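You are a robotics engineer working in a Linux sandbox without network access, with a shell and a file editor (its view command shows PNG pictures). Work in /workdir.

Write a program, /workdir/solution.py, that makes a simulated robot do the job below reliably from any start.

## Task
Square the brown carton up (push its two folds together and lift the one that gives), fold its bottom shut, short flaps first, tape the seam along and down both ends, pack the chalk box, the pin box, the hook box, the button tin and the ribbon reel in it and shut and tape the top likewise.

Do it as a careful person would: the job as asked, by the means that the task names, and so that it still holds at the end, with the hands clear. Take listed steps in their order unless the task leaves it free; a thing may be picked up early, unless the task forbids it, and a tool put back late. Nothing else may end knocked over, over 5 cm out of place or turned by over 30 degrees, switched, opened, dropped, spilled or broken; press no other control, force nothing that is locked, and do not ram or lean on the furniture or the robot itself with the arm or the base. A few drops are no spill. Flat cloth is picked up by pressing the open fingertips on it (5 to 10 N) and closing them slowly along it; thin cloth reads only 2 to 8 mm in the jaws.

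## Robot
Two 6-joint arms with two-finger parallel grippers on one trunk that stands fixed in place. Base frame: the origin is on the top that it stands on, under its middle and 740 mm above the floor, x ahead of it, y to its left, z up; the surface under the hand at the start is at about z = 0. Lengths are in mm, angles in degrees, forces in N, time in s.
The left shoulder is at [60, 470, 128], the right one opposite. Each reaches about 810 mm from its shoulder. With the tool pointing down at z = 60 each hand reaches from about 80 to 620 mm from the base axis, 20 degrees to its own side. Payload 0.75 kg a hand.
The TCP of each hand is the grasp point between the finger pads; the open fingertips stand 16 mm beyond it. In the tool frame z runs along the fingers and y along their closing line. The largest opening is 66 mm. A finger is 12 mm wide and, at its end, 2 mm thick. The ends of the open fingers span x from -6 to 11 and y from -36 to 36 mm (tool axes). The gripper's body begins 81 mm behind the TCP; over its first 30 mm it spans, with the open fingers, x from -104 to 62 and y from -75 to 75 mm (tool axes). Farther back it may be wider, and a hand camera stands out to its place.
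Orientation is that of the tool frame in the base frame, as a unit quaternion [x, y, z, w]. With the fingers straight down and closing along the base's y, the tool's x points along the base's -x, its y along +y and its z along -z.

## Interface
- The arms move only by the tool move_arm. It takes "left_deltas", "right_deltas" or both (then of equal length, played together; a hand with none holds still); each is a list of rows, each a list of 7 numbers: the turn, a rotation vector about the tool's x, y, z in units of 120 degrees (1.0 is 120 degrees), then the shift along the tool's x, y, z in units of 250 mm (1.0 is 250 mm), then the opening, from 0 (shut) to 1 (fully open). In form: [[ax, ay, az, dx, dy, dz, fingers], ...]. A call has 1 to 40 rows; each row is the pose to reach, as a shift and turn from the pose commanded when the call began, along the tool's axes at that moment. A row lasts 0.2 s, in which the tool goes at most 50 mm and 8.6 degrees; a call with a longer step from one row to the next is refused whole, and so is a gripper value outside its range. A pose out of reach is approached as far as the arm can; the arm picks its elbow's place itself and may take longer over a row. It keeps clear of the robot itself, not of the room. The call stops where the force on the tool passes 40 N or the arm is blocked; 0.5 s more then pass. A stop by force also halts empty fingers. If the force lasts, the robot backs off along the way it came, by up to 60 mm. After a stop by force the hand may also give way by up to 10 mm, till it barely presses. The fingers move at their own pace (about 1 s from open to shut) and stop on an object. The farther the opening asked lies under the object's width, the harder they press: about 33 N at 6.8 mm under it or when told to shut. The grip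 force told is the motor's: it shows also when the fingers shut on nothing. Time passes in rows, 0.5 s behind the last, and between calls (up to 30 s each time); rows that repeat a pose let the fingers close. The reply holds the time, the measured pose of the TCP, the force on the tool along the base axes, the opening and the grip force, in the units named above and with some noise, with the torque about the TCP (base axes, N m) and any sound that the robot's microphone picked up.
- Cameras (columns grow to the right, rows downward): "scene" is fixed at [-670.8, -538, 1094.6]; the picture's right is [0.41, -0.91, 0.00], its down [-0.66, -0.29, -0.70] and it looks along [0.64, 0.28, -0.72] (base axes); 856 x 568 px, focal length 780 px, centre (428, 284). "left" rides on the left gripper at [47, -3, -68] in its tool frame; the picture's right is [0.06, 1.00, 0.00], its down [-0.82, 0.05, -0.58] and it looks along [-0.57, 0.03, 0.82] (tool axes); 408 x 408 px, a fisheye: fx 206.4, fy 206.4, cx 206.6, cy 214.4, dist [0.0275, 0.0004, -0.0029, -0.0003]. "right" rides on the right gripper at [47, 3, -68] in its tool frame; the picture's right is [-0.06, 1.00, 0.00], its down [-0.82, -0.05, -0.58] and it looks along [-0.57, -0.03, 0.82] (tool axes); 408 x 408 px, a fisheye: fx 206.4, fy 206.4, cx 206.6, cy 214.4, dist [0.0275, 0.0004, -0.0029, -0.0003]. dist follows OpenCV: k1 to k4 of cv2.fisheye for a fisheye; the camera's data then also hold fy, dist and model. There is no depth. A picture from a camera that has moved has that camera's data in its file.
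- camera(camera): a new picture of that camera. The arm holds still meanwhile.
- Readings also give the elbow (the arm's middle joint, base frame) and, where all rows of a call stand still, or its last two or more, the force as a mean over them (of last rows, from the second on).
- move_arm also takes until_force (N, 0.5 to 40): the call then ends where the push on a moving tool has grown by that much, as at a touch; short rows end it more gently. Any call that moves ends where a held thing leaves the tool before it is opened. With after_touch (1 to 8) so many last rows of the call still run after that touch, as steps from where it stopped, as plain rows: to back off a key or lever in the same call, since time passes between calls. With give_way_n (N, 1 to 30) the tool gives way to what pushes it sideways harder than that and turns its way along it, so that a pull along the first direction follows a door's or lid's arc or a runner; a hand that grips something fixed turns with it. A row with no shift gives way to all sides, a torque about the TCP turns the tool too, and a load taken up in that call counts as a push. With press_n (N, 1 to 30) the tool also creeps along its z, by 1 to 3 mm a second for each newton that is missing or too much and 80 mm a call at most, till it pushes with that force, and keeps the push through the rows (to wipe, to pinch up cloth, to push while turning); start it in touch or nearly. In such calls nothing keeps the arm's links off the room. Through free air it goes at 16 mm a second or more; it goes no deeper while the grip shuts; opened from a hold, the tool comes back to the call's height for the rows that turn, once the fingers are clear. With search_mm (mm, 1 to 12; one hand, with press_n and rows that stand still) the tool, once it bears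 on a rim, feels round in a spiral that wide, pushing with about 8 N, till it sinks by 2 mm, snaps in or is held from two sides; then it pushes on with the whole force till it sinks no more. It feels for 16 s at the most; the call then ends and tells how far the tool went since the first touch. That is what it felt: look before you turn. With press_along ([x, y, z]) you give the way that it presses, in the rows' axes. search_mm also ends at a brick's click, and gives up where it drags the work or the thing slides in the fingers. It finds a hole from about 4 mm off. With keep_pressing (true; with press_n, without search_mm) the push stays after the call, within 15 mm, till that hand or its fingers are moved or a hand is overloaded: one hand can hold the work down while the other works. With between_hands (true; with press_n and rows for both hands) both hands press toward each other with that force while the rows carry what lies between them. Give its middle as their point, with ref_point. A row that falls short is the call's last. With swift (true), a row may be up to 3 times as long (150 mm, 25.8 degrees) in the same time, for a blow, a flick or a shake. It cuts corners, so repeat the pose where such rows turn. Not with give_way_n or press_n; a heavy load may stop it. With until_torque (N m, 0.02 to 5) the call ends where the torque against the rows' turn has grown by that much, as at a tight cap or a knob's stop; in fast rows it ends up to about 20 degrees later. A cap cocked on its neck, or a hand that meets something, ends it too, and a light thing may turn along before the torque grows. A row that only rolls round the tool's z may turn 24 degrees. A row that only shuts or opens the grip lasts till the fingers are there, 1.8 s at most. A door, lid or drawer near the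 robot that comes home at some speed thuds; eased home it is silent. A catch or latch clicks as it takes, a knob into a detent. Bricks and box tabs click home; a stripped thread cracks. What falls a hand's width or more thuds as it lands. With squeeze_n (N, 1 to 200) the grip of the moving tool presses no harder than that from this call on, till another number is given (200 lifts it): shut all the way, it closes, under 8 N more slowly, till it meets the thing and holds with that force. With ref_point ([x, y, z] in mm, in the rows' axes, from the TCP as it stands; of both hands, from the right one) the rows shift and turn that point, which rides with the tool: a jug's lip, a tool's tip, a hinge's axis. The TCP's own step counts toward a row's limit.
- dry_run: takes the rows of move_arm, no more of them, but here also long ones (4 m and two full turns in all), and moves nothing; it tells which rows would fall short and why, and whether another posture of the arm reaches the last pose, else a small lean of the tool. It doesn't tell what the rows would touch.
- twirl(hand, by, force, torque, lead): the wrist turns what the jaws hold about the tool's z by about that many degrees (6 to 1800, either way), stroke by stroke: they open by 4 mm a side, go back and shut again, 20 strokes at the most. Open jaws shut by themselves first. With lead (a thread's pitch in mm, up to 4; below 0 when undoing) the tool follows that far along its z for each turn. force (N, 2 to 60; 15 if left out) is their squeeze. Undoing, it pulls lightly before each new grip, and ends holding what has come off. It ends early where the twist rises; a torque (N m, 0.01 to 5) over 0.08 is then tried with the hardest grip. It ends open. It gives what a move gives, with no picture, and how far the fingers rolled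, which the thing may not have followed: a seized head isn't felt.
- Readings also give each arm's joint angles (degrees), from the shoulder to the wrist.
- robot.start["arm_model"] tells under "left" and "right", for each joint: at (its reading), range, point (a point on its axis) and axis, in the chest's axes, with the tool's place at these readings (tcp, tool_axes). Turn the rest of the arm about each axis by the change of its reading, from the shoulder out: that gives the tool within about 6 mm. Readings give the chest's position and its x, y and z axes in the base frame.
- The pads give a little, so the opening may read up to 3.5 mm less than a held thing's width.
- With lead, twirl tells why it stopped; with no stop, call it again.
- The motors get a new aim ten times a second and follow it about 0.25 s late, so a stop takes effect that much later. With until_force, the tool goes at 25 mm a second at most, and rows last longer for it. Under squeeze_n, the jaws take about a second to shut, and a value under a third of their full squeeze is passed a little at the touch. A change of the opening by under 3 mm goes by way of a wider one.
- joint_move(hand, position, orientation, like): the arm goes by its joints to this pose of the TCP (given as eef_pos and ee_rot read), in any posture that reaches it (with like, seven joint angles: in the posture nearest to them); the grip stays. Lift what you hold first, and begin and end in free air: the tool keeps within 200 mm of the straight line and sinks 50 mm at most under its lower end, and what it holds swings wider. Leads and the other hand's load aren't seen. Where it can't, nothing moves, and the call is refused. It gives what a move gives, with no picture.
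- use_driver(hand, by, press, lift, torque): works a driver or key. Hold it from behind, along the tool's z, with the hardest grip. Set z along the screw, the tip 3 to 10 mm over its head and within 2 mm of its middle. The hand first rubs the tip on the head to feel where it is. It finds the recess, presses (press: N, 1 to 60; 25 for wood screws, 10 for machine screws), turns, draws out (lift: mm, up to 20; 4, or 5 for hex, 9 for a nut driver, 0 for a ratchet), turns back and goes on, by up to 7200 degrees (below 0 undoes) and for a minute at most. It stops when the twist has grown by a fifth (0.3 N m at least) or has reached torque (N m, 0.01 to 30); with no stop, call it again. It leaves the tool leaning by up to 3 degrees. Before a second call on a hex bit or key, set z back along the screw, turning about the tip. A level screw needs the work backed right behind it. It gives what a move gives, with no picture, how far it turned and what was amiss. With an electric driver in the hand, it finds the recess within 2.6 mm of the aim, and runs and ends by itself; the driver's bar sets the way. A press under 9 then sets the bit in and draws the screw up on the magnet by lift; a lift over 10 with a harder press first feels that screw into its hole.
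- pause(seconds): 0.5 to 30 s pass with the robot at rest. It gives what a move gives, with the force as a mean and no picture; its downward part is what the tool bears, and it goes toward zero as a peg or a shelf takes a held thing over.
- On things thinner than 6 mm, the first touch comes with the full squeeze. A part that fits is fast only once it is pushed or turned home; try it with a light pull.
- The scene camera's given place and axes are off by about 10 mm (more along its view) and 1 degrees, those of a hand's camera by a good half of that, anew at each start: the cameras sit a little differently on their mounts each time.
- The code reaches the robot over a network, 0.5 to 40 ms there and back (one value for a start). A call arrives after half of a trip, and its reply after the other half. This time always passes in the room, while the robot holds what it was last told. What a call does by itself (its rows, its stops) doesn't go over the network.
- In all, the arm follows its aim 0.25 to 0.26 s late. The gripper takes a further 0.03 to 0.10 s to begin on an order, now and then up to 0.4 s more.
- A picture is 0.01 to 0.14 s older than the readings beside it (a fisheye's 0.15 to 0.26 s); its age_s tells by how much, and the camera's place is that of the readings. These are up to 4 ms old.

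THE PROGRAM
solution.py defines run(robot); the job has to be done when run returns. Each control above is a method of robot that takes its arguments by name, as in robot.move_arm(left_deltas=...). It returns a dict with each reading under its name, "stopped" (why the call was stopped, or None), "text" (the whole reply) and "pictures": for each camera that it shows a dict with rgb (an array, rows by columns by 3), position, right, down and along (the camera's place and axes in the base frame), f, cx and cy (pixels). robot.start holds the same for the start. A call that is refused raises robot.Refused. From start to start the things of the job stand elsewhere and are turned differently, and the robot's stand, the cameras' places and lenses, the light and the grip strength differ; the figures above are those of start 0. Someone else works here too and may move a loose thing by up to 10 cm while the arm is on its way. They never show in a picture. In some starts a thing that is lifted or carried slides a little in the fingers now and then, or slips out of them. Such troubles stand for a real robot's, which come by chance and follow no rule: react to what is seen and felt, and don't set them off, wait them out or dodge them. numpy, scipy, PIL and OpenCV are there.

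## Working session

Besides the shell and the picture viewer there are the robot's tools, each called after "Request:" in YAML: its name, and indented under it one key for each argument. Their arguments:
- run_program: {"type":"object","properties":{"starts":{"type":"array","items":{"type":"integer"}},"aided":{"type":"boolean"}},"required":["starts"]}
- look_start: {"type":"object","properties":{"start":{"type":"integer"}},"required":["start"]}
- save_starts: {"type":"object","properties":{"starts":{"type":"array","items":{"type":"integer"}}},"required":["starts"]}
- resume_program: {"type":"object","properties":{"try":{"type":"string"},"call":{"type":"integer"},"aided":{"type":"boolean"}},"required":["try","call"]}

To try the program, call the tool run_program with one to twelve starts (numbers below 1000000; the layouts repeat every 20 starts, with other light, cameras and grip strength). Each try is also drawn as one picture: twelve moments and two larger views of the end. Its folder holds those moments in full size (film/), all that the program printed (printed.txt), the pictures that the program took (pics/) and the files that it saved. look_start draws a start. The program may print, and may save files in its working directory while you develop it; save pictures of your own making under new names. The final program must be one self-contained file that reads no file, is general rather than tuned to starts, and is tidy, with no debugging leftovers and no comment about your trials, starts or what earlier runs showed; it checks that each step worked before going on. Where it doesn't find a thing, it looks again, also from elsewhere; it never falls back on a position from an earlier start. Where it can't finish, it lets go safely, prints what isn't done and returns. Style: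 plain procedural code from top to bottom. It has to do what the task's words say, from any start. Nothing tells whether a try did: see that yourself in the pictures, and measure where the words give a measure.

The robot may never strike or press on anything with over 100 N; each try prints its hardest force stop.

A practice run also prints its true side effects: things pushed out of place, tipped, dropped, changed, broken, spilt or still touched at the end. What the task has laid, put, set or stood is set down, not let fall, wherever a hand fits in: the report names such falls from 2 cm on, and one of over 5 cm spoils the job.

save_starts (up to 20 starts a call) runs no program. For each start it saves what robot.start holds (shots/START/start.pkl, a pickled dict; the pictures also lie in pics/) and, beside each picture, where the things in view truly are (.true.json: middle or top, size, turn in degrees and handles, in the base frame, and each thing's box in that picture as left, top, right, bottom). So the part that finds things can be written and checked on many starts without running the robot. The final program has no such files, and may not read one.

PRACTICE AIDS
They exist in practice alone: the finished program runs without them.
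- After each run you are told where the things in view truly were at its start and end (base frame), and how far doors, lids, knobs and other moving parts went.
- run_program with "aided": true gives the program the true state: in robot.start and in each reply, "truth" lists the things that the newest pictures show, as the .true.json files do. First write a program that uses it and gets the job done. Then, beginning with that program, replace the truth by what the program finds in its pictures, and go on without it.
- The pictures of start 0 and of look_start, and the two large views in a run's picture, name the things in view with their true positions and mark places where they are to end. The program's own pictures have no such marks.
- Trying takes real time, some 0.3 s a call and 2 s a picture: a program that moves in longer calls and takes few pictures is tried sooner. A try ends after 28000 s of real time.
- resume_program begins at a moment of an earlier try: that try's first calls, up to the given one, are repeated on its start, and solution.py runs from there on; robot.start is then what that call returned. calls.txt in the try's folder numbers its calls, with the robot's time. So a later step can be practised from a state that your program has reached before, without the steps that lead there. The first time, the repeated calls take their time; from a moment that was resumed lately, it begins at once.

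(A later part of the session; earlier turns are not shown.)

```bash
cd /workdir; cat src/p1.py
```

```text
"""Squares the brown carton up, tapes its bottom, packs the five trimmings and tapes its top.

Lengths are in mm, angles in degrees, forces in N. A Pose is a point and a rotation matrix in the base frame.
For the carton, a runs along the seam (away from the robot) and b across it (to the left).
"""
from collections import namedtuple
from types import SimpleNamespace

import cv2
import numpy as np
from scipy.spatial.transform import Rotation

X, Y, Z = np.eye(3)
LEFT, RIGHT = 'left', 'right'
Pose = namedtuple('Pose', 'p R')
rig = SimpleNamespace()  # the robot, its last reading, and what each hand was last told


class Trouble(Exception):
    """A step did not work."""


# ---------------------------------------------------------------- geometry

def sin(angle):
    return np.sin(np.radians(angle))


def cos(angle):
    return np.cos(np.radians(angle))


def tan(angle):
    return np.tan(np.radians(angle))


def unit(vector):
    return np.asarray(vector, float) / np.linalg.norm(vector)


def level(vector):
    return np.array([vector[0], vector[1], 0.])


def heading(vector):
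    return np.degrees(np.arctan2(vector[1], vector[0]))


def wrapped(angle, period=360):
    return (angle + period / 2) % period - period / 2


def turn(axis, angle):
    return Rotation.from_rotvec(unit(axis) * np.radians(angle)).as_matrix()


def turn_vector(R):
    return np.degrees(Rotation.from_matrix(R).as_rotvec())


def placed(x, y, yaw):
    return Pose(np.array([x, y, 0.]), turn(Z, yaw))


def yaw_of(pose):
    return heading(pose.R[:, 0])


def local(pose, x=0., y=0., z=0.):
    return pose.p + pose.R @ [x, y, z]


def shifted(pose, shift):
    return Pose(pose.p + shift, pose.R)


def between(start, end, share):
    swivel = Rotation.from_rotvec(np.radians(turn_vector(start.R.T @ end.R)) * share)
    return Pose(start.p + (end.p - start.p) * share, start.R @ swivel.as_matrix())


def apart(one, other):
    """Distance and angle between two poses."""
    return np.linalg.norm(one.p - other.p), np.linalg.norm(turn_vector(one.R.T @ other.R))


def pointing(fingers, camera_side):
    """Tool orientation with the fingers along one direction and the camera towards another."""
    z = unit(fingers)
    x = unit(camera_side - z * (camera_side @ z))
    return np.column_stack([x, np.cross(z, x), z])


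def slanted(toward, angle, camera_side):
    """Fingers down, but slanted by an angle towards a level direction."""
    return pointing(unit(toward) * sin(angle) - Z * cos(angle), camera_side)


def tips_at(point, R):
    return Pose(point - R[:, 2] * 16, R)


DOWN = pointing(-Z, -X)

# ---------------------------------------------------------------- the arms

SHOULDER = {LEFT: np.array([60., 470., 128.]), RIGHT: np.array([60., -470., 128.])}
MIRROR = {LEFT: -1, RIGHT: 1}
UPPER_ARM, FOREARM, HAND_LENGTH = np.array([60., 0., 300.]), 300., 199.7
JOINT_MIN = np.array([-175., -104., 2., -175., -105., -175.])
JOINT_MAX = np.array([175., 70., 178., 175., 126., 175.])
FULL_OPENING = 66.
PAST_SHOULDER = Pose(np.array([335., -470., 390.]), slanted(X, 12, -X))  # clear of the leaflet, and the held gun of the arm


def joints_for(hand, pose):
    """The six joint angles for a tool pose, or None if it is too far."""
    wrist = pose.p - pose.R[:, 2] * HAND_LENGTH - SHOULDER[hand]
    span, upper = np.linalg.norm(wrist), np.linalg.norm(UPPER_ARM)
    if span > upper + FOREARM - 0.5:
        return None
    azimuth = heading(wrist)
    polar = np.degrees(np.arccos(wrist[2] / span))
    at_shoulder = np.degrees(np.arccos((upper ** 2 + span ** 2 - FOREARM ** 2) / (2 * upper * span)))
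    at_wrist = np.degrees(np.arccos((FOREARM ** 2 + span ** 2 - upper ** 2) / (2 * FOREARM * span)))
    lift = polar - at_shoulder - np.degrees(np.arctan2(UPPER_ARM[0], UPPER_ARM[2]))
    M = (turn(Z, azimuth) @ turn(Y, polar + at_wrist)).T @ pose.R
    side = MIRROR[hand]
    return np.array([side * azimuth, lift, polar + at_wrist - lift, side * heading(M[:, 2]),
                     np.degrees(np.arccos(np.clip(M[2, 2], -1, 1))), side * heading([-M[2, 0], M[2, 1]])])


def pose_for(hand, q):
    side = MIRROR[hand]
    upper = turn(Z, side * q[0]) @ turn(Y, q[1])
    fore = upper @ turn(Y, q[2])
    R = fore @ turn(Z, side * q[3]) @ turn(Y, q[4]) @ turn(Z, side * q[5])
    return Pose(SHOULDER[hand] + upper @ UPPER_ARM + fore[:, 2] * FOREARM + R[:, 2] * HAND_LENGTH, R)


def joint_room(hand, pose):
    """Degrees left to the nearest joint limit, to a stretched arm, or till the elbow swings out behind the table's side."""
    q = joints_for(hand, pose)
    if q is None:
        return -90.
    overhang = 300 * sin(-q[1]) * sin(q[0]) if hand == LEFT else 0.
    return min((q - JOINT_MIN).min(), (JOINT_MAX - q).min(), q[2] - 25, (80 - overhang) / 3)


def pose_of(hand):
    return Pose(np.array(rig.reading[hand + '_eef_pos'], float),
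                Rotation.from_quat(rig.reading[hand + '_ee_rot']).as_matrix())


def force_on(hand):
    return np.array(rig.reading[hand + '_contact_force'], float)


def width_of(hand):
    return rig.reading[hand + '_width']


def connect(robot):
    rig.robot, rig.reading = robot, robot.start
    rig.aim = {hand: pose_of(hand) for hand in SHOULDER}
    rig.opening = {hand: FULL_OPENING for hand in SHOULDER}


def play(paths, hold=0, may_stop=False, **options):
    """Sends one pose a row to each hand. Tells whether it ran to its end; an unforeseen stop is Trouble."""
    count = max(len(path) for path in paths.values()) + hold
    for first in range(0, count, 40):
        rows = {}
        for hand, path in paths.items():
            part = (path + path[-1:] * count)[first:min(first + 40, count)]
            p0, R0 = rig.aim[hand]
            rows[hand + '_deltas'] = [[*map(float, turn_vector(R0.T @ R) / 120), *map(float, R0.T @ (p - p0) / 250),
                                       float(min(1., rig.opening[hand] / FULL_OPENING))] for p, R in part]
            rig.aim[hand] = part[-1]
        rig.reading = rig.robot.move_arm(**rows, **options)
        stopped = rig.reading['stopped']
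        for hand in paths:
            if stopped or hand + ' hand out of reach' in rig.reading['text']:
                rig.aim[hand] = pose_of(hand)
        if stopped and (may_stop or 'until_force' in options):
            return False
        if stopped:
            raise Trouble('the arm was stopped: ' + stopped)
    return True


def in_steps(ways, mm, deg):
    """Divides the hands' ways, each a list of poses, into common steps of at most mm and deg."""
    paths = {hand: [] for hand in ways}
    for leg in range(min(len(way) for way in ways.values()) - 1):
        lengths = np.array([apart(way[leg], way[leg + 1]) for way in ways.values()])
        count = max(1, int(np.ceil((lengths / [mm, deg]).max())))
        for hand, way in ways.items():
            paths[hand] += [between(way[leg], way[leg + 1], (row + 1) / count) for row in range(count)]
    return paths


def move(left=None, right=None, mm=30., deg=7., **options):
    """Straight lines through a pose or a list of poses for each hand."""
    ways = {hand: [rig.aim[hand]] + (goal if isinstance(goal, list) else [goal])
            for hand, goal in ((LEFT, left), (RIGHT, right)) if goal is not None}
    return play(in_steps(ways, mm, deg), **options)


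def joint_path(hand, start, goal):
    first, last = joints_for(hand, start), joints_for(hand, goal)
    if last is None:
        raise Trouble('a place is out of reach')
    if first is None:
        first = np.delete(rig.reading[hand + '_joint angles'], 2)
    fine = [start] + [pose_for(hand, q) for q in np.linspace(first, last, 21)[1:]]
    count = int(np.ceil(20 * (np.array([apart(*pair) for pair in zip(fine, fine[1:])]) / [40, 7.5]).max())) + 1
    return [pose_for(hand, q) for q in np.linspace(first, last, count + 1)[1:]]


def swing(left=None, right=None, **options):
    """Goes by the joints, so that the wrist never meets its limit. The right hand passes its shoulder high up."""
    paths = {}
    if left is not None:
        paths[LEFT] = joint_path(LEFT, rig.aim[LEFT], left)
    if right is not None:
        stops = [rig.aim[RIGHT], right]
        if (stops[0].p[1] - PAST_SHOULDER.p[1]) * (right.p[1] - PAST_SHOULDER.p[1]) < -2500:
            stops.insert(1, PAST_SHOULDER)
        paths[RIGHT] = [pose for leg in zip(stops, stops[1:]) for pose in joint_path(RIGHT, *leg)]
    return play(paths, **options)


def nudge(hand, shift, **options):
    return move(**{hand: shifted(rig.aim[hand], shift)}, **options)


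def settle(*hands):
    """Takes up what the soft joints lag behind their aim."""
    goals = {hand: rig.aim[hand] for hand in hands}
    rig.aim.update({hand: pose_of(hand) for hand in hands})
    move(**goals, hold=1)


def touch(hand, direction, distance):
    """Feels along a direction; tells whether it met something."""
    goal = shifted(rig.aim[hand], unit(direction) * distance)
    met = not move(**{hand: goal}, mm=5, until_force=4)
    rig.aim[hand] = Pose(rig.aim[hand].p, goal.R)
    return met


def set_jaws(hand, opening, **options):
    rig.opening[hand] = opening
    play({hand: [rig.aim[hand]]}, hold=5, **options)


def wait(seconds):
    rig.reading = rig.robot.pause(seconds=seconds)
```

```bash
cd /workdir; cat src/p2.py; cat dev/w.py
```

```text
# ---------------------------------------------------------------- the things

HALF_LENGTH, HALF_WIDTH, FLAP = 114., 79., 75.  # the carton from outside
BOTTOM_UP, UPRIGHT = 121., 48.  # height of the walls' middle
SHORT_CREASE, LONG_CREASE, LID = 41.5, 45.5, 49.  # above the walls' middle
BOARD = np.array([135., 100., 12.])  # half length, half width, height
GUN_HEIGHT = 29.
HUB, ROLLER = np.array([131., 26.5, 0.]), np.array([236., -34., 0.])  # from the middle of the gun's handle
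Item = namedtuple('Item', 'length width height round')
ITEMS = {'chalk box': Item(62., 55., 28., False), 'button tin': Item(56., 56., 28., True),
         'hook box': Item(60., 45., 25., False), 'ribbon reel': Item(56., 56., 28., True),
         'pin box': Item(66., 42., 22., False)}

# ---------------------------------------------------------------- looking


def picture(camera):
    return rig.robot.camera(camera=camera)['pictures'][camera]


def viewpoint(hand, target, distance, side=None, slant=0, camera_side=None):
    """A tool pose that looks at a point, slanted as near to the wish as the arm allows; by default from its shoulder's side."""
    back = unit(level(SHOULDER[hand] - target)) if side is None else turn(Z, side)[:, 0]
    poses = []
    for change in (0, 5, -5, 10, -10, 15, -15, 20, -20, 25, -25):
        R = slanted(-back, slant + change, back if camera_side is None else camera_side)
        poses.append(Pose(target - R[:, 2] * distance, R))
    return max(poses, key=lambda pose: min(joint_room(hand, pose), 9))


def look_from(**poses):
    for hand in poses:
        rig.opening[hand] = FULL_OPENING
    swing(**poses, hold=2)
    return [picture(hand) for hand in poses]


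def see_board(near=None):
    spot = np.array([240., 110., 0.]) if near is None else near.p
    return fit_board(look_from(left=viewpoint(LEFT, spot, 290)), near)


def see_item(name, near):
    return fit_item([picture(LEFT)], name, near)


def see_sleeve(near=None, angle=2.):
    spot = np.array([150., -290., 0.]) if near is None else local(near, 60)
    view = viewpoint(RIGHT, spot + Z * 70 * sin(angle), 300, camera_side=-X)
    return fit_sleeve(look_from(right=view), near, angle)


def see_carton(near, middle, flaps):
    spot = local(near, z=middle + 30)
    return fit_carton(look_from(left=viewpoint(LEFT, spot, 220, 72, 35), right=viewpoint(RIGHT, spot, 220, -95, 35)), near, middle, flaps)


def see_gun(near=None):
    spot = np.array([150., -700., 0.]) if near is None else local(near, 100) - Y * 30
    return fit_gun(look_from(right=viewpoint(RIGHT, spot, 270)), near)


def see_grip(box, middle, grip):
    return fit_grip([picture(RIGHT), picture(LEFT)], box, middle, grip)



# ================================================================ DEV WRAPPER
import pickle, traceback
DEV = SimpleNamespace(label=[], calls=[], pics=[], truth={}, seen={}, n=0, log=open('log.txt', 'w'), scene=0)
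_STD=('time_s','left_eef','left_ee_','left_con','left_ft','left_wid','left_grip','left_joint','left_elb','right_eef','right_ee_','right_con','right_ft','right_wid','right_grip','right_joint','right_elb','chest','left_mean','right_mean','stops so far','stopped in','left joints','right joints')
MP={'brown carton':('centre',(0,0,-77)),'brown carton back wall':('centre',(0,0,77)),'brown carton left wall':('centre',(-112,0,0)),'brown carton right wall':('centre',(112,0,0))}
for _e,_s in (('top',1),('bottom',-1)):
    for _n,_p in (('front',(0,45.5,-77)),('back',(0,45.5,77)),('left',(-112,41.5,0)),('right',(112,41.5,0))): MP[f'brown carton {_n} {_e} flap']=('pivot',(_p[0],_p[1]*_s,_p[2]))
def _I(v): return ','.join(str(int(round(x))) for x in v)
def cpose(T):
    A=[];B=[]
    for n,(k,p) in MP.items():
        if n in T and k in T[n]: A.append(p); B.append(T[n][k])
    A=np.array(A,float);B=np.array(B,float); R=Rotation.align_vectors(B-B.mean(0),A-A.mean(0))[0].as_matrix()
    return B.mean(0)-R@A.mean(0),R
def cstate(T):
    s=' '.join(f"{n[13]}{n.split()[-2][0].upper() if 'flap' in n else 'W'}={t['now']:.0f}" for n,t in sorted(T.items()) if 'now' in t and n[13:] not in('back wall','right wall') and abs(t['now'])>3 or n=='brown carton left wall')
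    w=T.get('brown carton left wall',{}).get('now',0)
    try:
        if abs(w-90)<12:
            c,R=cpose(T); s=f"c {_I(c)} yaw {wrapped(heading(R[:,0]),180):.0f} v {_I(R[:,1]*100)} "+s
        elif 'brown carton inside' in T:
            t=T['brown carton inside']; s=f"in {_I(t['top'])} yaw {t['yaw']} "+s
    except Exception: pass
    return s
def say(*a):
    s=' '.join(str(x) for x in a); print(s); DEV.log.write('>> '+s+'\n')
class Spy:
    def __init__(s, robot): s.r=robot; s.start=robot.start; s.Refused=robot.Refused
    def __getattr__(s, name):
        fn=getattr(s.r,name)
        def w(**k):
            r=fn(**k); DEV.n+=1; T={t['name']:t for t in r.get('truth',[])}; lab='/'.join(DEV.label)
            if name=='dry_run': DEV.log.write(f"{DEV.n} {lab} dry {r['text'][:200]}\n"); return r
            DEV.truth=T
            if name=='camera':
                DEV.seen.update(T); DEV.pics.append(dict(n=DEV.n,label=lab,cam=k['camera'],pic=r['pictures'][k['camera']],truth=T,read={a:b for a,b in rig.reading.items() if a not in('pictures','truth','text')}))
                DEV.log.write(f"{DEV.n} {lab} cam {k['camera']} {cstate(T)}\n")
                return r
            e=' // '.join(l for l in r['text'].split('\n') if not l.startswith(_STD))
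            hs=''
            for h in (LEFT,RIGHT):
                if h+'_deltas' in k or name=='pause':
                    p=np.array(r[h+'_eef_pos']); hs+=f" {h[0]} {_I(p)} e {_I(p-rig.aim[h].p)} F {_I(r[h+'_contact_force'])} w{r[h+'_width']:.0f} |"
            if 'slide_board' in lab and 'trimmings board' in T: hs+=f" B {_I(T['trimmings board']['centre'][:2])} {T['trimmings board']['yaw']:.0f}"
            DEV.log.write(f"{DEV.n} {DEV.label[-1] if DEV.label else ''} t{r['time_s']:.0f}{hs} {cstate(T)} {'STOP '+r['stopped'][:60] if r['stopped'] else ''} {e[:160]}\n"); DEV.log.flush()
            if (r['stopped'] and 'until_force' not in k) or 'reach' in e or 'leant' in e or 'thud' in e: print(f'  !{DEV.n}',lab,r['stopped'],e[:150])
            DEV.calls.append(dict(n=DEV.n,label=lab,aim={h:tuple(v) for h,v in rig.aim.items()},read={a:b for a,b in r.items() if a!='pictures'}))
            return r
        return w
def scene(tag=''):
    """a scene picture, which also makes the truth list full"""
    if DEV.scene: DEV.label.append('scene'+tag); picture('scene'); DEV.label.pop()
def seen_now(pics):
    T={t['name']:t for t in rig.reading.get('truth',[])}
    for e in DEV.pics[-len(pics):]: T.update(e['truth'])
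    return T
def true_board(pics,near,*a):
    T=seen_now(pics); b=T['trimmings board']; board=placed(*b['centre'][:2],b['yaw'])
    items={n:shifted(placed(*T[n]['centre'][:2],T[n]['yaw']),Z*12) for n in ITEMS if n in T and 10<T[n]['foot_top_z'][0]<16 and (np.abs(board.R.T@(T[n]['centre']-board.p))[:2]<BOARD[:2]).all()}
    return (board if near is None else alike(board,near)),items
def true_item(pics,name,near):
    t=seen_now(pics)[name]; return shifted(placed(*t['centre'][:2],t['yaw']),Z*12)
def true_sleeve(pics,near,angle):
    T=seen_now(pics); N=lambda n:T.get('brown carton '+n)
    w=N('left wall')['now'] if N('left wall') else 180-N('back wall')['now'] if N('back wall') else N('right wall')['now']
    if N('inside'): t=N('inside'); P=placed(*t['top'][:2],t['yaw']); return shifted(P,P.R[:,1]*40),w
    t=N('back wall'); P=placed(*t['centre'][:2],heading(t['axis'])+90)
    if P.R[1,0]>0: P=placed(*P.p[:2],yaw_of(P)+180)
    return shifted(P,-P.R[:,0]*150*cos(w)),w
def true_carton(pics,near,middle,flaps):
    c,R=cpose(seen_now(pics)); return alike(placed(c[0],c[1],heading(R[:,0])),near)
def true_gun(pics,near):
    t=seen_now(pics)['red tape gun']; return placed(*t['handles'][0][:2],t['yaw'])
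def gun_now(T,b):
    t=T['red tape gun']; H=np.array(t['handles'][0]); e=unit(np.array(t['centre'])-H); y=unit(np.cross(-b,e)); k=np.arctan2(17,94)
    Xg=e*np.cos(k)-y*np.sin(k); Yg=e*np.sin(k)+y*np.cos(k); return H+236*Xg-34*Yg,Xg
def true_grip(pics,box,middle,grip):
    a,b=box.R[:,0],box.R[:,1]; P,Xg=gun_now(seen_now(pics),b); p,R=pose_of(RIGHT)
    Rg=turn(b,-np.degrees(np.arcsin(Xg@a)))@np.column_stack([-Z,a,-b]); g=Pose(R.T@(P-p),R.T@Rg)
    say('  grip',_I(g.p),_I(turn_vector(grip.R.T@g.R))); return g
for _n in 'board item sleeve carton gun grip'.split():
    if 'fit_'+_n not in globals(): globals()['fit_'+_n]=globals()['true_'+_n]
def _wrap(name,loud):
    fn=globals()[name]
    def w(*a,**k):
        DEV.label.append(name+(':'+a[0].split()[0] if a and isinstance(a[0],str) and a[0] in ITEMS else '')); n0=DEV.n
        try: r=fn(*a,**k)
        finally: lab=DEV.label.pop()
        if loud>1: scene(lab)
        if loud: say(f"{n0+1}-{DEV.n} {lab} t{rig.reading['time_s']:.0f}",cstate(DEV.truth))
        return r
    globals()[name]=w
for _n in 'drag slide see_board see_sleeve see_carton see_gun see_grip see_item squeeze_folds bring_sleeve slide_board take_gun put_gun pick'.split():
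    if _n in globals(): _wrap(_n,0)
for _n in 'open_sleeve overbend push_past_pole stand_on_top fold_short_flaps spread_long_flaps fold_long_flaps hold_long_flaps tape_seam turn_over clear_carton place'.split():
    if _n in globals(): _wrap(_n,2)
_run=run
def run(robot):
    try:
        if 'trial' in globals(): connect(Spy(robot)); trial()
        else: _run(Spy(robot))
    except BaseException: say(traceback.format_exc()[-900:])
    finally:
        pickle.dump(DEV.pics,open('pics.pkl','wb')); pickle.dump(DEV.calls,open('calls.pkl','wb')); DEV.log.close()
```

```bash
cd /workdir; sed -n 1,330p src/p3.py
```

```text
# ---------------------------------------------------------------- sliding things about

WORK = placed(200, -20, 15)  # where both hands reach the carton and the tape gun passes the camera pole
STATIONS = [(x, y) for x in range(130, 251, 15) for y in range(180, 331, 15)]  # for the board, left of the carton


def drag(ways, force):
    """Presses the fingertips of one or both hands on a thing and slides it along their ways. It takes two hands to turn it."""
    swing(**{hand: shifted(way[0], Z * 70) for hand, way in ways.items()})
    move(**{hand: shifted(way[0], Z * 20) for hand, way in ways.items()})
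    settle(*ways)
    for hand in ways:
        touch(hand, -Z, 45)
    give = {hand: Z * (rig.aim[hand].p[2] - way[0].p[2]) for hand, way in ways.items()}
    if max(offset[2] for offset in give.values()) < 14:
        paths = {hand: ways[hand][:1] * 3 + path + path[-1:] * 2 for hand, path in in_steps(ways, 30, 6).items()}
        for step in range(1, min(len(path) for path in paths.values())):
            for hand, path in paths.items():
                softness = min(1.2, (np.linalg.norm(level(path[step].p - SHOULDER[hand])) / 420) ** 2)
                give[hand] = (give[hand] + 0.7 * level(path[step - 1].p - pose_of(hand).p) * (step > 2)
                              - Z * softness * np.clip(force - force_on(hand)[2], -10, 10))
            move(**{hand: shifted(path[step], give[hand]) for hand, path in paths.items()}, mm=15, deg=3)
    move(**{hand: [Pose(pose_of(hand).p + Z * rise, rig.aim[hand].R) for rise in (5, 70)] for hand in ways})


def slide(hand, spot, way, opening, force):
    """Drags a thing by one spot through a list of its poses."""
    points = [local(pose, *spot) for pose in way]
    reaches = [np.linalg.norm(level(point - SHOULDER[hand])) for point in points]
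    nearest = int(np.argmin(reaches))
    inward = way[nearest].R.T @ unit(level(SHOULDER[hand] - points[nearest]))
    rig.opening[hand] = opening
    drag({hand: [tips_at(point, slanted(pose.R @ inward, np.interp(reach, [240, 420, 600], [22, 0, -18]), pose.R @ inward))
                 for pose, point, reach in zip(way, points, reaches)]}, force)


def gap_to(name, item, points):
    """Level distance of points from an item's outline."""
    size = ITEMS[name]
    offset = ((points - item.p) @ item.R)[..., :2]
    if size.round:
        return np.linalg.norm(offset, axis=-1) - size.width / 2
    beyond = np.abs(offset) - [size.length / 2, size.width / 2]
    return np.linalg.norm(np.maximum(beyond, 0), axis=-1) + np.minimum(beyond.max(axis=-1), 0)


def free_spot(board, items, way):
    """The place on the board with most room for two fingertips."""
    def worth(spot):
        points = [local(pose, *spot) for pose in way]
        reaches = [np.linalg.norm(level(point - SHOULDER[LEFT])) for point in points]
        nearest = int(np.argmin(reaches))
        across = way[nearest].R.T @ np.cross(Z, unit(level(SHOULDER[LEFT] - points[nearest])))
        tips = spot + np.outer([-30, 0, 30], across)
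        room = [(BOARD[:2] - np.abs(tips[:, :2])).min() + 10, 35, min(reaches) - 130]
        room += [gap_to(name, item, board.p + tips @ board.R.T).min() for name, item in items.items()]
        return min(room) - 0.03 * np.linalg.norm(spot[:2])
    return max((np.array([x, y, BOARD[2]]) for x in range(-110, 111, 10) for y in range(-70, 71, 10)), key=worth)


def alike(pose, other, period=180):
    """A pose turned by half turns so that it lies as the other does."""
    return placed(*pose.p[:2], yaw_of(other) + wrapped(yaw_of(pose) - yaw_of(other), period))


def carried(items, board, place):
    """Where the items come to lie when the board is moved."""
    R = place.R @ board.R.T
    return {name: Pose(place.p + R @ (item.p - board.p), R @ item.R) for name, item in items.items()}


def outline(pose, first, last, half_width):
    corners = [local(pose, x, y * half_width) for x, y in ((first, -1), (last, -1), (last, 1), (first, 1), (first, -1))]
    return np.vstack([np.linspace(*side, 12) for side in zip(corners, corners[1:])])


def board_room(board, items, taken):
    """The board's least clearance from the points taken, the pole, the left arm's base and the back of the table."""
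    beyond = np.abs((np.vstack([taken, [[48, 0, 0], [34, 34, 0], [0, 48, 0]]]) - board.p) @ board.R)[:, :2] - BOARD[:2]
    edge = outline(board, -BOARD[0], BOARD[0], BOARD[1])
    room = [beyond.max(axis=1).min(), (np.interp(edge[:, 1], [190, 260], [375, 320]) - edge[:, 0]).min()]
    return min(room + [gap_to(name, item, SHOULDER[LEFT]) - 95 for name, item in items.items()])


def slide_board(worth, enough, near, stations):
    """Slides the board to where it is worth most, till it is worth enough; returns it and the items as they then lie."""
    board, items = see_board(near)
    for attempt in range(5):
        places = [placed(x, y, yaw_of(board)) for x, y in stations]
        if worth(board, items) > enough:
            return board, items
        goal = max(places, key=lambda place: worth(place, carried(items, board, place)) - 0.02 * apart(place, board)[0])
        if worth(board, items) > worth(goal, carried(items, board, goal)) - 4 - 3 * attempt:
            return board, items
        way = [board, goal]
        if apart(board, goal)[0] > 150:
            low = min(way, key=lambda pose: pose.p[1])
            way.insert(1, placed(min(low.p[0], 215), max(low.p[1], 110), yaw_of(board)))
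        slide(LEFT, free_spot(board, items, way), way, 56, 16)
        board, items = see_board(goal)
    raise Trouble('the board does not slide to its place')


def clear_board(board):
    """Makes room for squaring the carton up."""
    taken = np.vstack([outline(SQUARING, -140, 260, 122), outline(WORK, -HALF_LENGTH, HALF_LENGTH, HALF_WIDTH + 30)])
    return slide_board(lambda place, items: min(25, board_room(place, items, taken)), 8, board, STATIONS)[0]


def return_board(home, board):
    slide_board(lambda place, items: -apart(place, home)[0], -15, board, [home.p[:2]])


# ---------------------------------------------------------------- squaring up

SQUARING = placed(183, -45, -121)  # the wall that lies on the table, with the flat carton between pole and leaflet


def bring_sleeve(sleeve):
    """Slides the flat carton, whose x runs from its left fold to its right one, to where it is squared up."""
    for attempt in range(5):
        distance, angle = apart(sleeve, SQUARING)
        if distance < 9 + 2 * attempt and angle < 4 + attempt:
            return sleeve
        if sleeve.p[1] < -230:
            way = [sleeve, placed(70 + 0.4 * sleeve.p[0], -205, yaw_of(sleeve))]
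            slide(RIGHT, [-35, 0, 12], way, FULL_OPENING, 10)
        else:
            way = [sleeve, SQUARING]
            if sleeve.p[1] < -140:
                way.insert(1, placed(148, -130, (yaw_of(sleeve) + 3 * yaw_of(SQUARING)) / 4))
            rig.opening.update(left=0, right=0)
            drag({LEFT: [tips_at(local(pose, -90, 5, 9), pose.R @ slanted(X, 33, -X)) for pose in way],
                  RIGHT: [tips_at(local(pose, 65, 60, 13), pose.R @ slanted(X, 3, X)) for pose in way]}, 10)
            nudge(LEFT, Z * 80 + Y * 130)
        sleeve, _ = see_sleeve(way[-1])
    raise Trouble('the flat carton does not slide to its place')


def squeeze_folds(u, start, force):
    """The right hand pushes the carton against the left one, keeping its height and line, till it bears with a force."""
    idle, backstop = force_on(RIGHT) @ u, pose_of(LEFT).p
    for _ in range(22):
        off = start.p - pose_of(RIGHT).p
        push = force_on(RIGHT) @ u - idle
        if push > force:
            return
        given, backstop = level(backstop - pose_of(LEFT).p), pose_of(LEFT).p
        move(left=shifted(rig.aim[LEFT], given * 2 + u * 1.5 * (push > 5)),
             right=shifted(rig.aim[RIGHT], -u * (3 if push > 5 else 6) + (off - u * (off @ u)) * 0.8), mm=5)


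def open_sleeve(sleeve, angle, force):
    """Pushes the two folds together and lifts the right one till the walls stand about square. Returns the right hinge."""
    u, v = sleeve.R[:, 0], sleeve.R[:, 1]
    flat = angle < 8
    left = tips_at(local(sleeve, -126, -12), slanted(u, 42, -v))
    right = tips_at(local(sleeve, 132 + 151 * cos(angle), -12, 0 if flat else 151 * sin(angle) - 6), slanted(-u, 4, u))
    rig.opening.update(left=0, right=0)
    swing(left=shifted(left, Z * 100), right=shifted(right, Z * 100))
    move(left=shifted(left, Z * 25), right=shifted(right, Z * 25))
    settle(LEFT, RIGHT)
    touch(LEFT, -Z, 45)
    left = Pose(left.p + Z * (pose_of(LEFT).p[2] - 4 - left.p[2]), left.R)
    if flat:
        touch(RIGHT, -Z, 45)
        right = Pose(right.p + Z * (pose_of(RIGHT).p[2] + 3 - right.p[2]), right.R)
    move(left=left, right=right, hold=1)
    settle(RIGHT)
    squeeze_folds(u, right, force if flat else 4)
    touching = {hand: Pose(pose_of(hand).p, rig.aim[hand].R) for hand in SHOULDER}
    load = {hand: rig.aim[hand].p - touching[hand].p for hand in SHOULDER}
    for now in [step for step in (5, 8, 12, 20, 30, 45, 60, 75, 84) if step > angle]:
        share = np.clip(1.3 - now / 30, 0.3, 1) if flat else 1
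        arc = 150 * (u * (cos(now) - cos(angle)) + Z * (sin(now) - sin(angle)))
        move(left=shifted(touching[LEFT], level(load[LEFT]) * share - Z * 4),
             right=shifted(touching[RIGHT], load[RIGHT] * share + arc), mm=8, hold=1)
    return level(pose_of(LEFT).p) + u * 238


def overbend(hinge, u):
    """Leans the walls over as far as they go, so that they spring back to square. Returns where the right hinge ends."""
    R = slanted(u, 26, u)

    def at(angle, sink):
        return tips_at(hinge + 153 * (u * cos(angle) + Z * sin(angle)) + u * 6 - Z * (6 + sink), R)

    move(right=[at(90, 0), at(97, 8)], deg=4, mm=8, hold=1)
    out = shifted(rig.aim[LEFT], Z * 40 - u * 30)
    move(left=[out, shifted(out, Z * 130 - u * 80)], mm=20)
    move(right=[at(105, 10), at(115, 10)], mm=8)
    move(right=[at(125, 10), at(135, 10), at(150, 10)], mm=5, until_force=15)
    hinge = level(pose_of(RIGHT).p + R[:, 2] * 16) + u * 102
    wait(25)
    move(right=[at(angle, min(8, (angle - 110) / 2)) for angle in (130, 120, 110, 100, 88, 76)], mm=10)
    nudge(RIGHT, Z * 80 + u * 20)
    return hinge


def square_up():
    """Returns the pose of the wall that the opened carton lies on."""
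    sleeve, angle = see_sleeve()
    for force in (22, 26, 28, 28):
        if angle < 8:
            sleeve = bring_sleeve(sleeve)
        u = sleeve.R[:, 0]
        hinge = overbend(open_sleeve(sleeve, angle, force), u)
        sleeve, angle = see_sleeve(Pose(hinge - u * 112, sleeve.R), 90)
        if abs(angle - 92) < 12:
            return sleeve
    raise Trouble('the carton does not stay square')


def push_past_pole(sleeve):
    """Pushes the opened carton along till the right hand can get at its bottom flaps."""
    u = sleeve.R[:, 0]
    travel = (sleeve.p[1] + 160) / -u[1]
    start = tips_at(local(sleeve, -134, 0, 35), slanted(u, 43, -u))
    rig.opening[LEFT] = FULL_OPENING
    swing(left=shifted(start, Z * 60 - u * 20))
    move(left=start)
    settle(LEFT)
    nudge(LEFT, u * (travel + 18), mm=12, hold=1)
    nudge(LEFT, Z * 110 + Y * 230 + X * 60)
    return see_sleeve(shifted(sleeve, u * travel), 90)


def stand_on_top(sleeve, angle):
    """Takes the lying carton by its upper bottom flap and stands it at the work place, bottom up."""
    centre = local(sleeve, 151 * cos(angle), 0, 151 * sin(angle) - 73)
    hold = np.array([20., -100., 77.])
    grip = pointing([-sin(35) * cos(12), cos(35) * cos(12), -sin(12)], X)
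    grasp = Pose(centre + sleeve.R @ hold, sleeve.R @ grip)
    before = shifted(grasp, grasp.R[:, 2] * -70)
    rig.opening[RIGHT] = FULL_OPENING
    swing(right=shifted(before, Z * 50 - Y * 40))
    move(right=before)
    settle(RIGHT)
    move(right=grasp, hold=1)
    set_jaws(RIGHT, 0, squeeze_n=200)
    swivel = wrapped(yaw_of(WORK) + 180 - yaw_of(sleeve))
    path = []
    for tipped, moved, turned in ((20, 0, 0), (45, 0.1, 0), (70, 0.4, 0), (90, 0.8, 0.2), (90, 1, 0.6), (90, 1, 1)):
        R = turn(Z, swivel * turned) @ sleeve.R @ turn(X, -tipped)
        point = sleeve.p + (WORK.p - sleeve.p) * moved + Z * (120 * sin(tipped) + 79 * cos(tipped) + 20)
        path.append(Pose(point + R @ hold, R @ turn(X, min(12, tipped / 5)) @ grip))
    move(right=path, mm=20, deg=6)
    settle(RIGHT)
    nudge(RIGHT, -Z * 20, mm=6, hold=1)
    set_jaws(RIGHT, 40)
    nudge(RIGHT, Z * 70)


# ---------------------------------------------------------------- flaps

def on_both_sides(at, steps):
    """Poses for both hands; side is 1 for the left hand and -1 for the right one."""
    return {hand: [at(side, *np.atleast_1d(step)) for step in steps] for hand, side in ((LEFT, 1), (RIGHT, -1))}


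def swing_both(at, step):
    swing(**{hand: way[0] for hand, way in on_both_sides(at, [step]).items()})


def spread_long_flaps(box, middle, last):
    """Bends them outwards, which makes room for the hands. Each open hand straddles a flap."""
    def at(side, angle, rise=0):
        out = box.R[:, 1] * side
        tip = (local(box, 0, 73 * side, middle + LONG_CREASE + rise)
               + 45 * (Z * cos(angle) + out * sin(angle)) + 3 * (Z * sin(angle) - out * cos(angle)))
        return tips_at(tip + 33 * (out * cos(10) - Z * sin(10)), slanted(-out, 10, box.R[:, 0]))

    rig.opening.update(left=FULL_OPENING, right=FULL_OPENING)
    swing_both(at, (-25, 70))
    move(**on_both_sides(at, [(-25, 50)]))
    settle(LEFT, RIGHT)
    move(**on_both_sides(at, [(-25, 5)]), mm=15)
    settle(LEFT, RIGHT)
    move(**on_both_sides(at, np.linspace(-10, last, 8)), mm=7, hold=1)
    wait(2)
    move(**on_both_sides(at, [last - 25, last - 50, (last - 65, 20), (last - 65, 80)]), mm=15)


def fold_short_flaps(box, middle, seconds):
    """Both at once, and far down into the carton, so that they spring back level."""
    def at(side, angle, rise=0):
        out = box.R[:, 0] * side
        tip = (local(box, 110 * side, 0, middle + SHORT_CREASE + rise)
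               + np.interp(angle, [40, 110], [55, 48]) * (Z * cos(angle) - out * sin(angle))
               + 8 * out * cos(angle) + 4 * Z * sin(angle))
        return tips_at(tip, slanted(-out, np.interp(angle, [0, 70, 100, 150], [10, 22, 20, 4]), -out))

    rig.opening.update(left=52, right=52)
    swing_both(at, (-22, 55))
    move(**on_both_sides(at, [-22]))
    settle(LEFT, RIGHT)
    move(**on_both_sides(at, range(-10, 131, 14)), mm=8, hold=1)
    settle(LEFT, RIGHT)
    move(**on_both_sides(at, [140, 150, 156]), mm=6)
    wait(seconds)
    move(**on_both_sides(at, [140, 120, 100, 80, (70, 20), (70, 100)]), mm=12)


# fingertips on their way round a long flap: distance from the seam, height over the crease, slant of the hand
LONG_FLAP_ARC = [(168, -5, 15), (148, 2, 18), (135, 22, 22), (112, 42, 28), (88, 54, 34), (64, 54, 42), (42, 45, 50),
                 (26, 26, 56), (20, 8, 56), (20, -10, 56)]


def fold_long_flaps(box, middle):
    """Folds them from both sides, which also brings the carton to the work place. The right hand stays on its flap."""
    def at(side, across, height, slant):
        place = between(box, WORK, np.interp(across, [42, 88], [1, 0]))
        out = place.R[:, 1] * side
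        R = slanted(-out, min(slant, 33) if side > 0 else slant, out)
        return tips_at(local(place, 10, across * side, middle + LONG_CREASE + height), R)

    rig.opening.update(left=56, right=56)
    swing_both(at, (168, 110, 15))
    move(**on_both_sides(at, LONG_FLAP_ARC[:1]))
    settle(LEFT, RIGHT)
    move(**on_both_sides(at, LONG_FLAP_ARC), mm=8, deg=3, hold=1)
    wait(8)
    move(left=[at(1, *step) for step in LONG_FLAP_ARC[-2:-6:-1] + [(88, 80, 34)]], mm=15)


def hold_long_flaps(box, middle):
    """The left hand takes over both flaps, one finger on each, at the near end."""
    a, b = box.R[:, 0], box.R[:, 1]
    back, across = b * sin(25) - a * cos(25), a * sin(25) + b * cos(25)
```

```bash
cd /workdir; sed -n 331,800p src/p3.py
```

```text
    def at(angle, rise=0):
        tip = (local(box, -68, 75, middle + LONG_CREASE + rise) - across * 26
               + 52 * (Z * cos(angle) - b * sin(angle)) + 8 * (b * cos(angle) + Z * sin(angle)))
        return tips_at(tip, slanted(-back, 30, back))

    rig.opening[LEFT] = 50
    move(left=[shifted(rig.aim[LEFT], Z * 20 - a * 40), at(25, 20)])
    settle(LEFT)
    move(left=[at(45), at(70), at(90), at(90, -20)], mm=8, hold=1)
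    away = shifted(rig.aim[RIGHT], Z * 50 - b * 50)
    move(right=[away, shifted(away, Z * 60 - b * 80)])


# ---------------------------------------------------------------- the tape gun

GUN_GRIP = 50.  # ahead of the handle's middle; from there the handle's end comes to rest under the hand's bracket


def gun_grasp(gun):
    ahead = gun.R[:, 0]
    return Pose(local(gun, GUN_GRIP, 0, GUN_HEIGHT), slanted(ahead, 39, ahead))


def in_reach(hand, poses):
    p0, R0 = rig.aim[hand]
    rows = [[*map(float, turn_vector(R0.T @ R) / 120), *map(float, R0.T @ (p - p0) / 250), 1.] for p, R in poses]
    return 'fall short' not in rig.robot.dry_run(**{hand + '_deltas': rows})['text']


def take_gun():
    """Returns where the gun lay."""
    gun = see_gun()
    for _ in range(3):
        grasp = gun_grasp(gun)
        swing(right=shifted(grasp, Z * 130))
        if in_reach(RIGHT, [shifted(grasp, Y * 8)]):
            break
        goal = shifted(gun, -Y * 20)
        slide(RIGHT, HUB + Z * 2 * GUN_HEIGHT, [gun, goal], 50, 14)
        gun = see_gun(goal)
    rig.opening[RIGHT] = 58
    move(right=shifted(grasp, Z * 40))
    settle(RIGHT)
    move(right=grasp, hold=1)
    settle(RIGHT)
    set_jaws(RIGHT, 0, squeeze_n=200)
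    nudge(RIGHT, Z * 150, mm=15)
    return gun


def put_gun(gun):
    grasp = gun_grasp(gun)
    swing(right=shifted(grasp, Z * 190))
    move(right=shifted(grasp, Z * 70), hold=1)
    settle(RIGHT)
    move(right=grasp, mm=8, hold=1)
    settle(RIGHT)
    set_jaws(RIGHT, 54)
    nudge(RIGHT, Z * 120)


# the roller's aim: along the seam, over the lid, and how far the gun leans towards its way. The aim lies
# inside the carton; the arm's give turns that into the pressure that makes the tape stick.
UP_FAR_END = [(140, -50, 5), (100, -50, 5), (85, -50, 5), (88, -25, 5), (90, 0, 5), (90, 14, 5), (75, 14, 8), (60, 0, 10),
              (40, -12, 10), (0, -12, 10)]
DOWN_NEAR_END = [(-40, -15, 20), (-80, -15, 36), (-100, -10, 50), (-108, -2, 55), (-124, -2, 55), (-122, -10, 55),
                 (-112, -18, 55), (-100, -26, 55), (-92, -36, 55), (-90, -50, 55)]


def tape_seam(box, middle):
    a, b = box.R[:, 0], box.R[:, 1]
    ahead = np.array([cos(54), 0, sin(54)])
    grip = Pose(ahead * (ROLLER[0] - GUN_GRIP) - Y * ROLLER[1], np.column_stack([ahead, -Y, np.cross(ahead, -Y)]))

    def at(along, height, lean):
        R = turn(b, -lean) @ np.column_stack([-Z, a, -b]) @ grip.R.T
        return Pose(local(box, along, 0, middle + LID + height) - R @ grip.p, R)

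    nudge(RIGHT, Z * 120)
    swing(right=shifted(at(60, 150, 30), -Y * 230))
    move(right=[at(150, 40, 28), at(160, -10, 20), at(150, -45, 12)], hold=1)
    settle(RIGHT)
    grip = see_grip(box, middle, grip)
    move(right=[at(*step) for step in UP_FAR_END], mm=7, deg=2.5, hold=1)
    back = b * cos(30) + a * sin(30)
    side_hold = tips_at(local(box, -20, 58, middle + LID + 3), slanted(-back, 48, back))
    lifted = shifted(rig.aim[LEFT], Z * 50)
    rig.opening[LEFT] = 30
    move(left=[lifted, shifted(lifted, b * 90), shifted(side_hold, Z * 40), shifted(side_hold, Z * 15)])
    settle(LEFT)
    move(left=shifted(side_hold, -Z * 22), mm=8, hold=1)
    move(right=[at(*step) for step in DOWN_NEAR_END], mm=7, deg=2.5, hold=1)
    for lean in (50, 46, 42, 38, 34, 30):
        move(right=at(-90, -50, lean), deg=2, hold=1)
        if 'snap' in rig.reading['text']:
            break
    nudge(RIGHT, -a * 50 - b * 15, mm=10)
    nudge(RIGHT, Z * 90 - b * 70, mm=15)
    lifted = shifted(rig.aim[LEFT], Z * 40)
    move(left=[lifted, shifted(lifted, Z * 50 + X * 80 + Y * 40)])
    nudge(RIGHT, X * 100 - Y * 130 + Z * 20)


def shut_and_tape(middle, spread):
    box = see_carton(WORK, middle, dict(long=spread, short=0))
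    fold_short_flaps(box, middle, 12)
    box = see_carton(box, middle, dict(long=spread, short=90))
    fold_long_flaps(box, middle)
    hold_long_flaps(WORK, middle)
    gun = take_gun()
    tape_seam(WORK, middle)
    put_gun(gun)
    return see_carton(WORK, middle, dict(long=90, short=90))


# ---------------------------------------------------------------- turning over and carrying

def turn_over(box):
    """Pinches the long walls between one left and two right fingertips and rolls the carton about that line."""
    def both(angle, height, share, gap):
        place = between(box, WORK, share)
        a, b = place.R[:, 0], place.R[:, 1]
        centre = local(place, 12 * sin(angle), 0, height)
        pivot = pointing(-b - Z * tan(35) - a * tan(25), -Z) @ turn(Z, 240)
        up, pitch = turn(b, -angle) @ (Z * cos(15) - a * sin(15)), 32 * cos(angle)
        roller = pointing(b * cos(pitch) - up * sin(pitch), up)
        return tips_at(centre + b * (82 + gap), pivot), tips_at(centre - b * (82 + gap), roller)

    def go(*stages, **options):
        left, right = zip(*[both(*stage) for stage in stages])
        move(left=list(left), right=list(right), **options)

    rig.opening.update(left=0, right=FULL_OPENING)
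    swing(*[shifted(pose, Z * 60) for pose in both(0, 130, 0, 22)])
    go((0, 115, 0, 25), (0, 115, 0, 15))
    settle(LEFT, RIGHT)
    go((0, 115, 0, -9), mm=5, hold=1)
    go(*[(angle, height, share, -9) for angle, height, share in (
        (0, 150, 0), (15, 180, 0.2), (45, 190, 0.4), (90, 190, 0.6), (135, 190, 0.8), (165, 120, 1), (180, 80, 1))], mm=15, deg=6)
    go((180, 50, 1, -9), mm=6, hold=1)
    go((180, 55, 1, 20), mm=8)
    go((180, 190, 1, 30))


def clear_carton(box):
    """Slides the packed carton between both hands to the right, off the board's place."""
    def both(place, gap, height=55):
        b = place.R[:, 1]
        return (tips_at(local(place, 0, HALF_WIDTH + 5 + gap, height), slanted(-b, np.interp(place.p[1], [-140, -35], [62, 25]), b)),
                tips_at(local(place, 0, -HALF_WIDTH - 7 - gap, height), slanted(b, 15, -b)))

    def go(*stages, **options):
        left, right = zip(*[both(*stage) for stage in stages])
        move(left=list(left), right=list(right), **options)

    way = [placed(180, -25, 15), placed(177, -35, -15), placed(155, -140, -15), placed(165, -255, -5)]
    rig.opening.update(left=FULL_OPENING, right=FULL_OPENING)
    swing(*both(box, 15, 130))
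    go((box, 15))
    settle(LEFT, RIGHT)
    go((box, -4), mm=5)
    go(*[(place, -4) for place in way], mm=12, deg=3, hold=1)
    go((way[-1], 6, 60), (way[-1], 6, 160), mm=15)
    return way[-1]


# ---------------------------------------------------------------- packing

HAND_CORNERS = np.array([[x, y, z] for x, y, z in (
    [(-104, y, -81) for y in (-21, 21)] + [(62, y, -53) for y in (-15, 15)]
    + [(x, y, z) for x in (-18, 18) for y in (-75, 75) for z in (-81, -111)])], float)


def grasp_room(name, grasp, items, box):
    """The least clearance of a grasp: from the arm's limits and base, the other items and the carton's flaps."""
    half = ITEMS[name].width / 2 + 18
    fingers = grasp.p + np.array([[x, y, 0] for x in (-10, 10) for y in (-half, half)]) @ grasp.R.T
    corners = grasp.p + HAND_CORNERS @ grasp.R.T
    offset = np.abs((corners - box.p) @ box.R)
    room = [2 * joint_room(LEFT, shifted(grasp, Z * rise)) for rise in (0, 45)]
    room.append(np.linalg.norm((corners - SHOULDER[LEFT])[:, :2], axis=1).min() - 100)
    room.append((offset - [HALF_LENGTH, 135, 165]).max(axis=1).min())
    room += [gap_to(other, item, fingers).min() + 8 for other, item in items.items() if other != name]
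    return min(room)


def item_grasp(item, bracket_side, lean):
    out = turn(Z, bracket_side)[:, 0]
    return Pose(item.p + Z * 24 - out * 8 * sin(lean), slanted(out, lean, -out))


def best_grasp(name, items, box):
    """Returns the clearance, the compass direction of the hand's bracket and the lean."""
    item = items[name]
    sides = range(0, 360, 20) if ITEMS[name].round else (yaw_of(item), yaw_of(item) + 180)
    return max((min(grasp_room(name, item_grasp(item, side, lean), items, box), 22 - abs(lean - 22) / 10), side, lean)
               for side in sides for lean in (16, 22, 28))


def pick(name, item, side, lean):
    size = ITEMS[name]
    rig.opening[LEFT] = min(FULL_OPENING, size.width + 18)
    grasp = item_grasp(item, side, lean)
    swing(left=Pose(np.array([245., 185., 200.]), grasp.R))
    move(left=shifted(grasp, Z * 45), hold=1)
    settle(LEFT)
    seen = see_item(name, item)
    if not size.round:
        side += wrapped(yaw_of(seen) - yaw_of(item), 180)
    grasp = item_grasp(seen, side, lean)
    move(left=shifted(grasp, Z * 30), hold=1)
    settle(LEFT)
    touch(LEFT, -Z, 50)
    rig.aim[LEFT] = Pose(pose_of(LEFT).p, grasp.R)
    nudge(LEFT, Z * 3)
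    height = pose_of(LEFT).p[2] - item.p[2]
    set_jaws(LEFT, 0, squeeze_n=20)
    nudge(LEFT, Z * 45, mm=15)
    return height


def place(name, box, floor, hang, lean):
    """Boxes are stacked right of the middle and round things left of it, clear of where the short flaps swing."""
    size = ITEMS[name]
    across = 33 if size.round else -31
    side = yaw_of(box) + (90 - 25 if size.round else -90)
    out = turn(Z, side)[:, 0]
    goal = Pose(local(box, 0, across, floor + hang) - out * 8 * sin(lean), slanted(out, lean, -out))
    above = Pose(local(box, 0, across * 0.6, 205), slanted(out, 5, -out))
    move(left=Pose(np.array([245., 185., 205.]), rig.aim[LEFT].R))
    swing(left=above)
    move(left=Pose(local(box, 0, across * 0.7, 130), slanted(out, 10, -out)), hold=1)
    settle(LEFT)
    move(left=shifted(goal, Z * 22), mm=12, hold=1)
    settle(LEFT)
    touch(LEFT, -Z, 40)
    rig.aim[LEFT] = Pose(pose_of(LEFT).p, goal.R)
    nudge(LEFT, Z)
    set_jaws(LEFT, min(FULL_OPENING, size.width + 14))
    move(left=[shifted(rig.aim[LEFT], Z * 50 - out * 8), above], mm=20)


def pack(box, board):
    floors = {True: 6., False: 6.}
    taken = outline(box, -HALF_LENGTH, HALF_LENGTH, HALF_WIDTH + 10)
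    for name, size in ITEMS.items():
        def worth(place, items):
            room = min(25, board_room(place, items, taken))
            return room if room < 3 else min(room + 10, best_grasp(name, items, box)[0])

        board, items = slide_board(worth, 8, board, STATIONS)
        _, side, lean = best_grasp(name, items, box)
        hang = pick(name, items[name], side, lean)
        place(name, box, floors[size.round], hang, lean)
        floors[size.round] += size.height
    return board


# ---------------------------------------------------------------- the job

def run(robot):
    connect(robot)
    home, _ = see_board()
    board = clear_board(home)
    stand_on_top(*push_past_pole(square_up()))
    spread_long_flaps(see_carton(WORK, BOTTOM_UP, dict(long=0, short=0)), BOTTOM_UP, 85)
    box = shut_and_tape(BOTTOM_UP, -25)
    turn_over(box)
    box = see_carton(WORK, UPRIGHT, dict(long=0, short=0))
    spread_long_flaps(box, UPRIGHT, 110)
    box = see_carton(box, UPRIGHT, dict(long=-45, short=0))
    swing(right=Pose(np.array([230., -400., 280.]), DOWN))
    board = pack(box, board)
    box = shut_and_tape(UPRIGHT, -45)
    clear_carton(box)
    return_board(home, board)
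```

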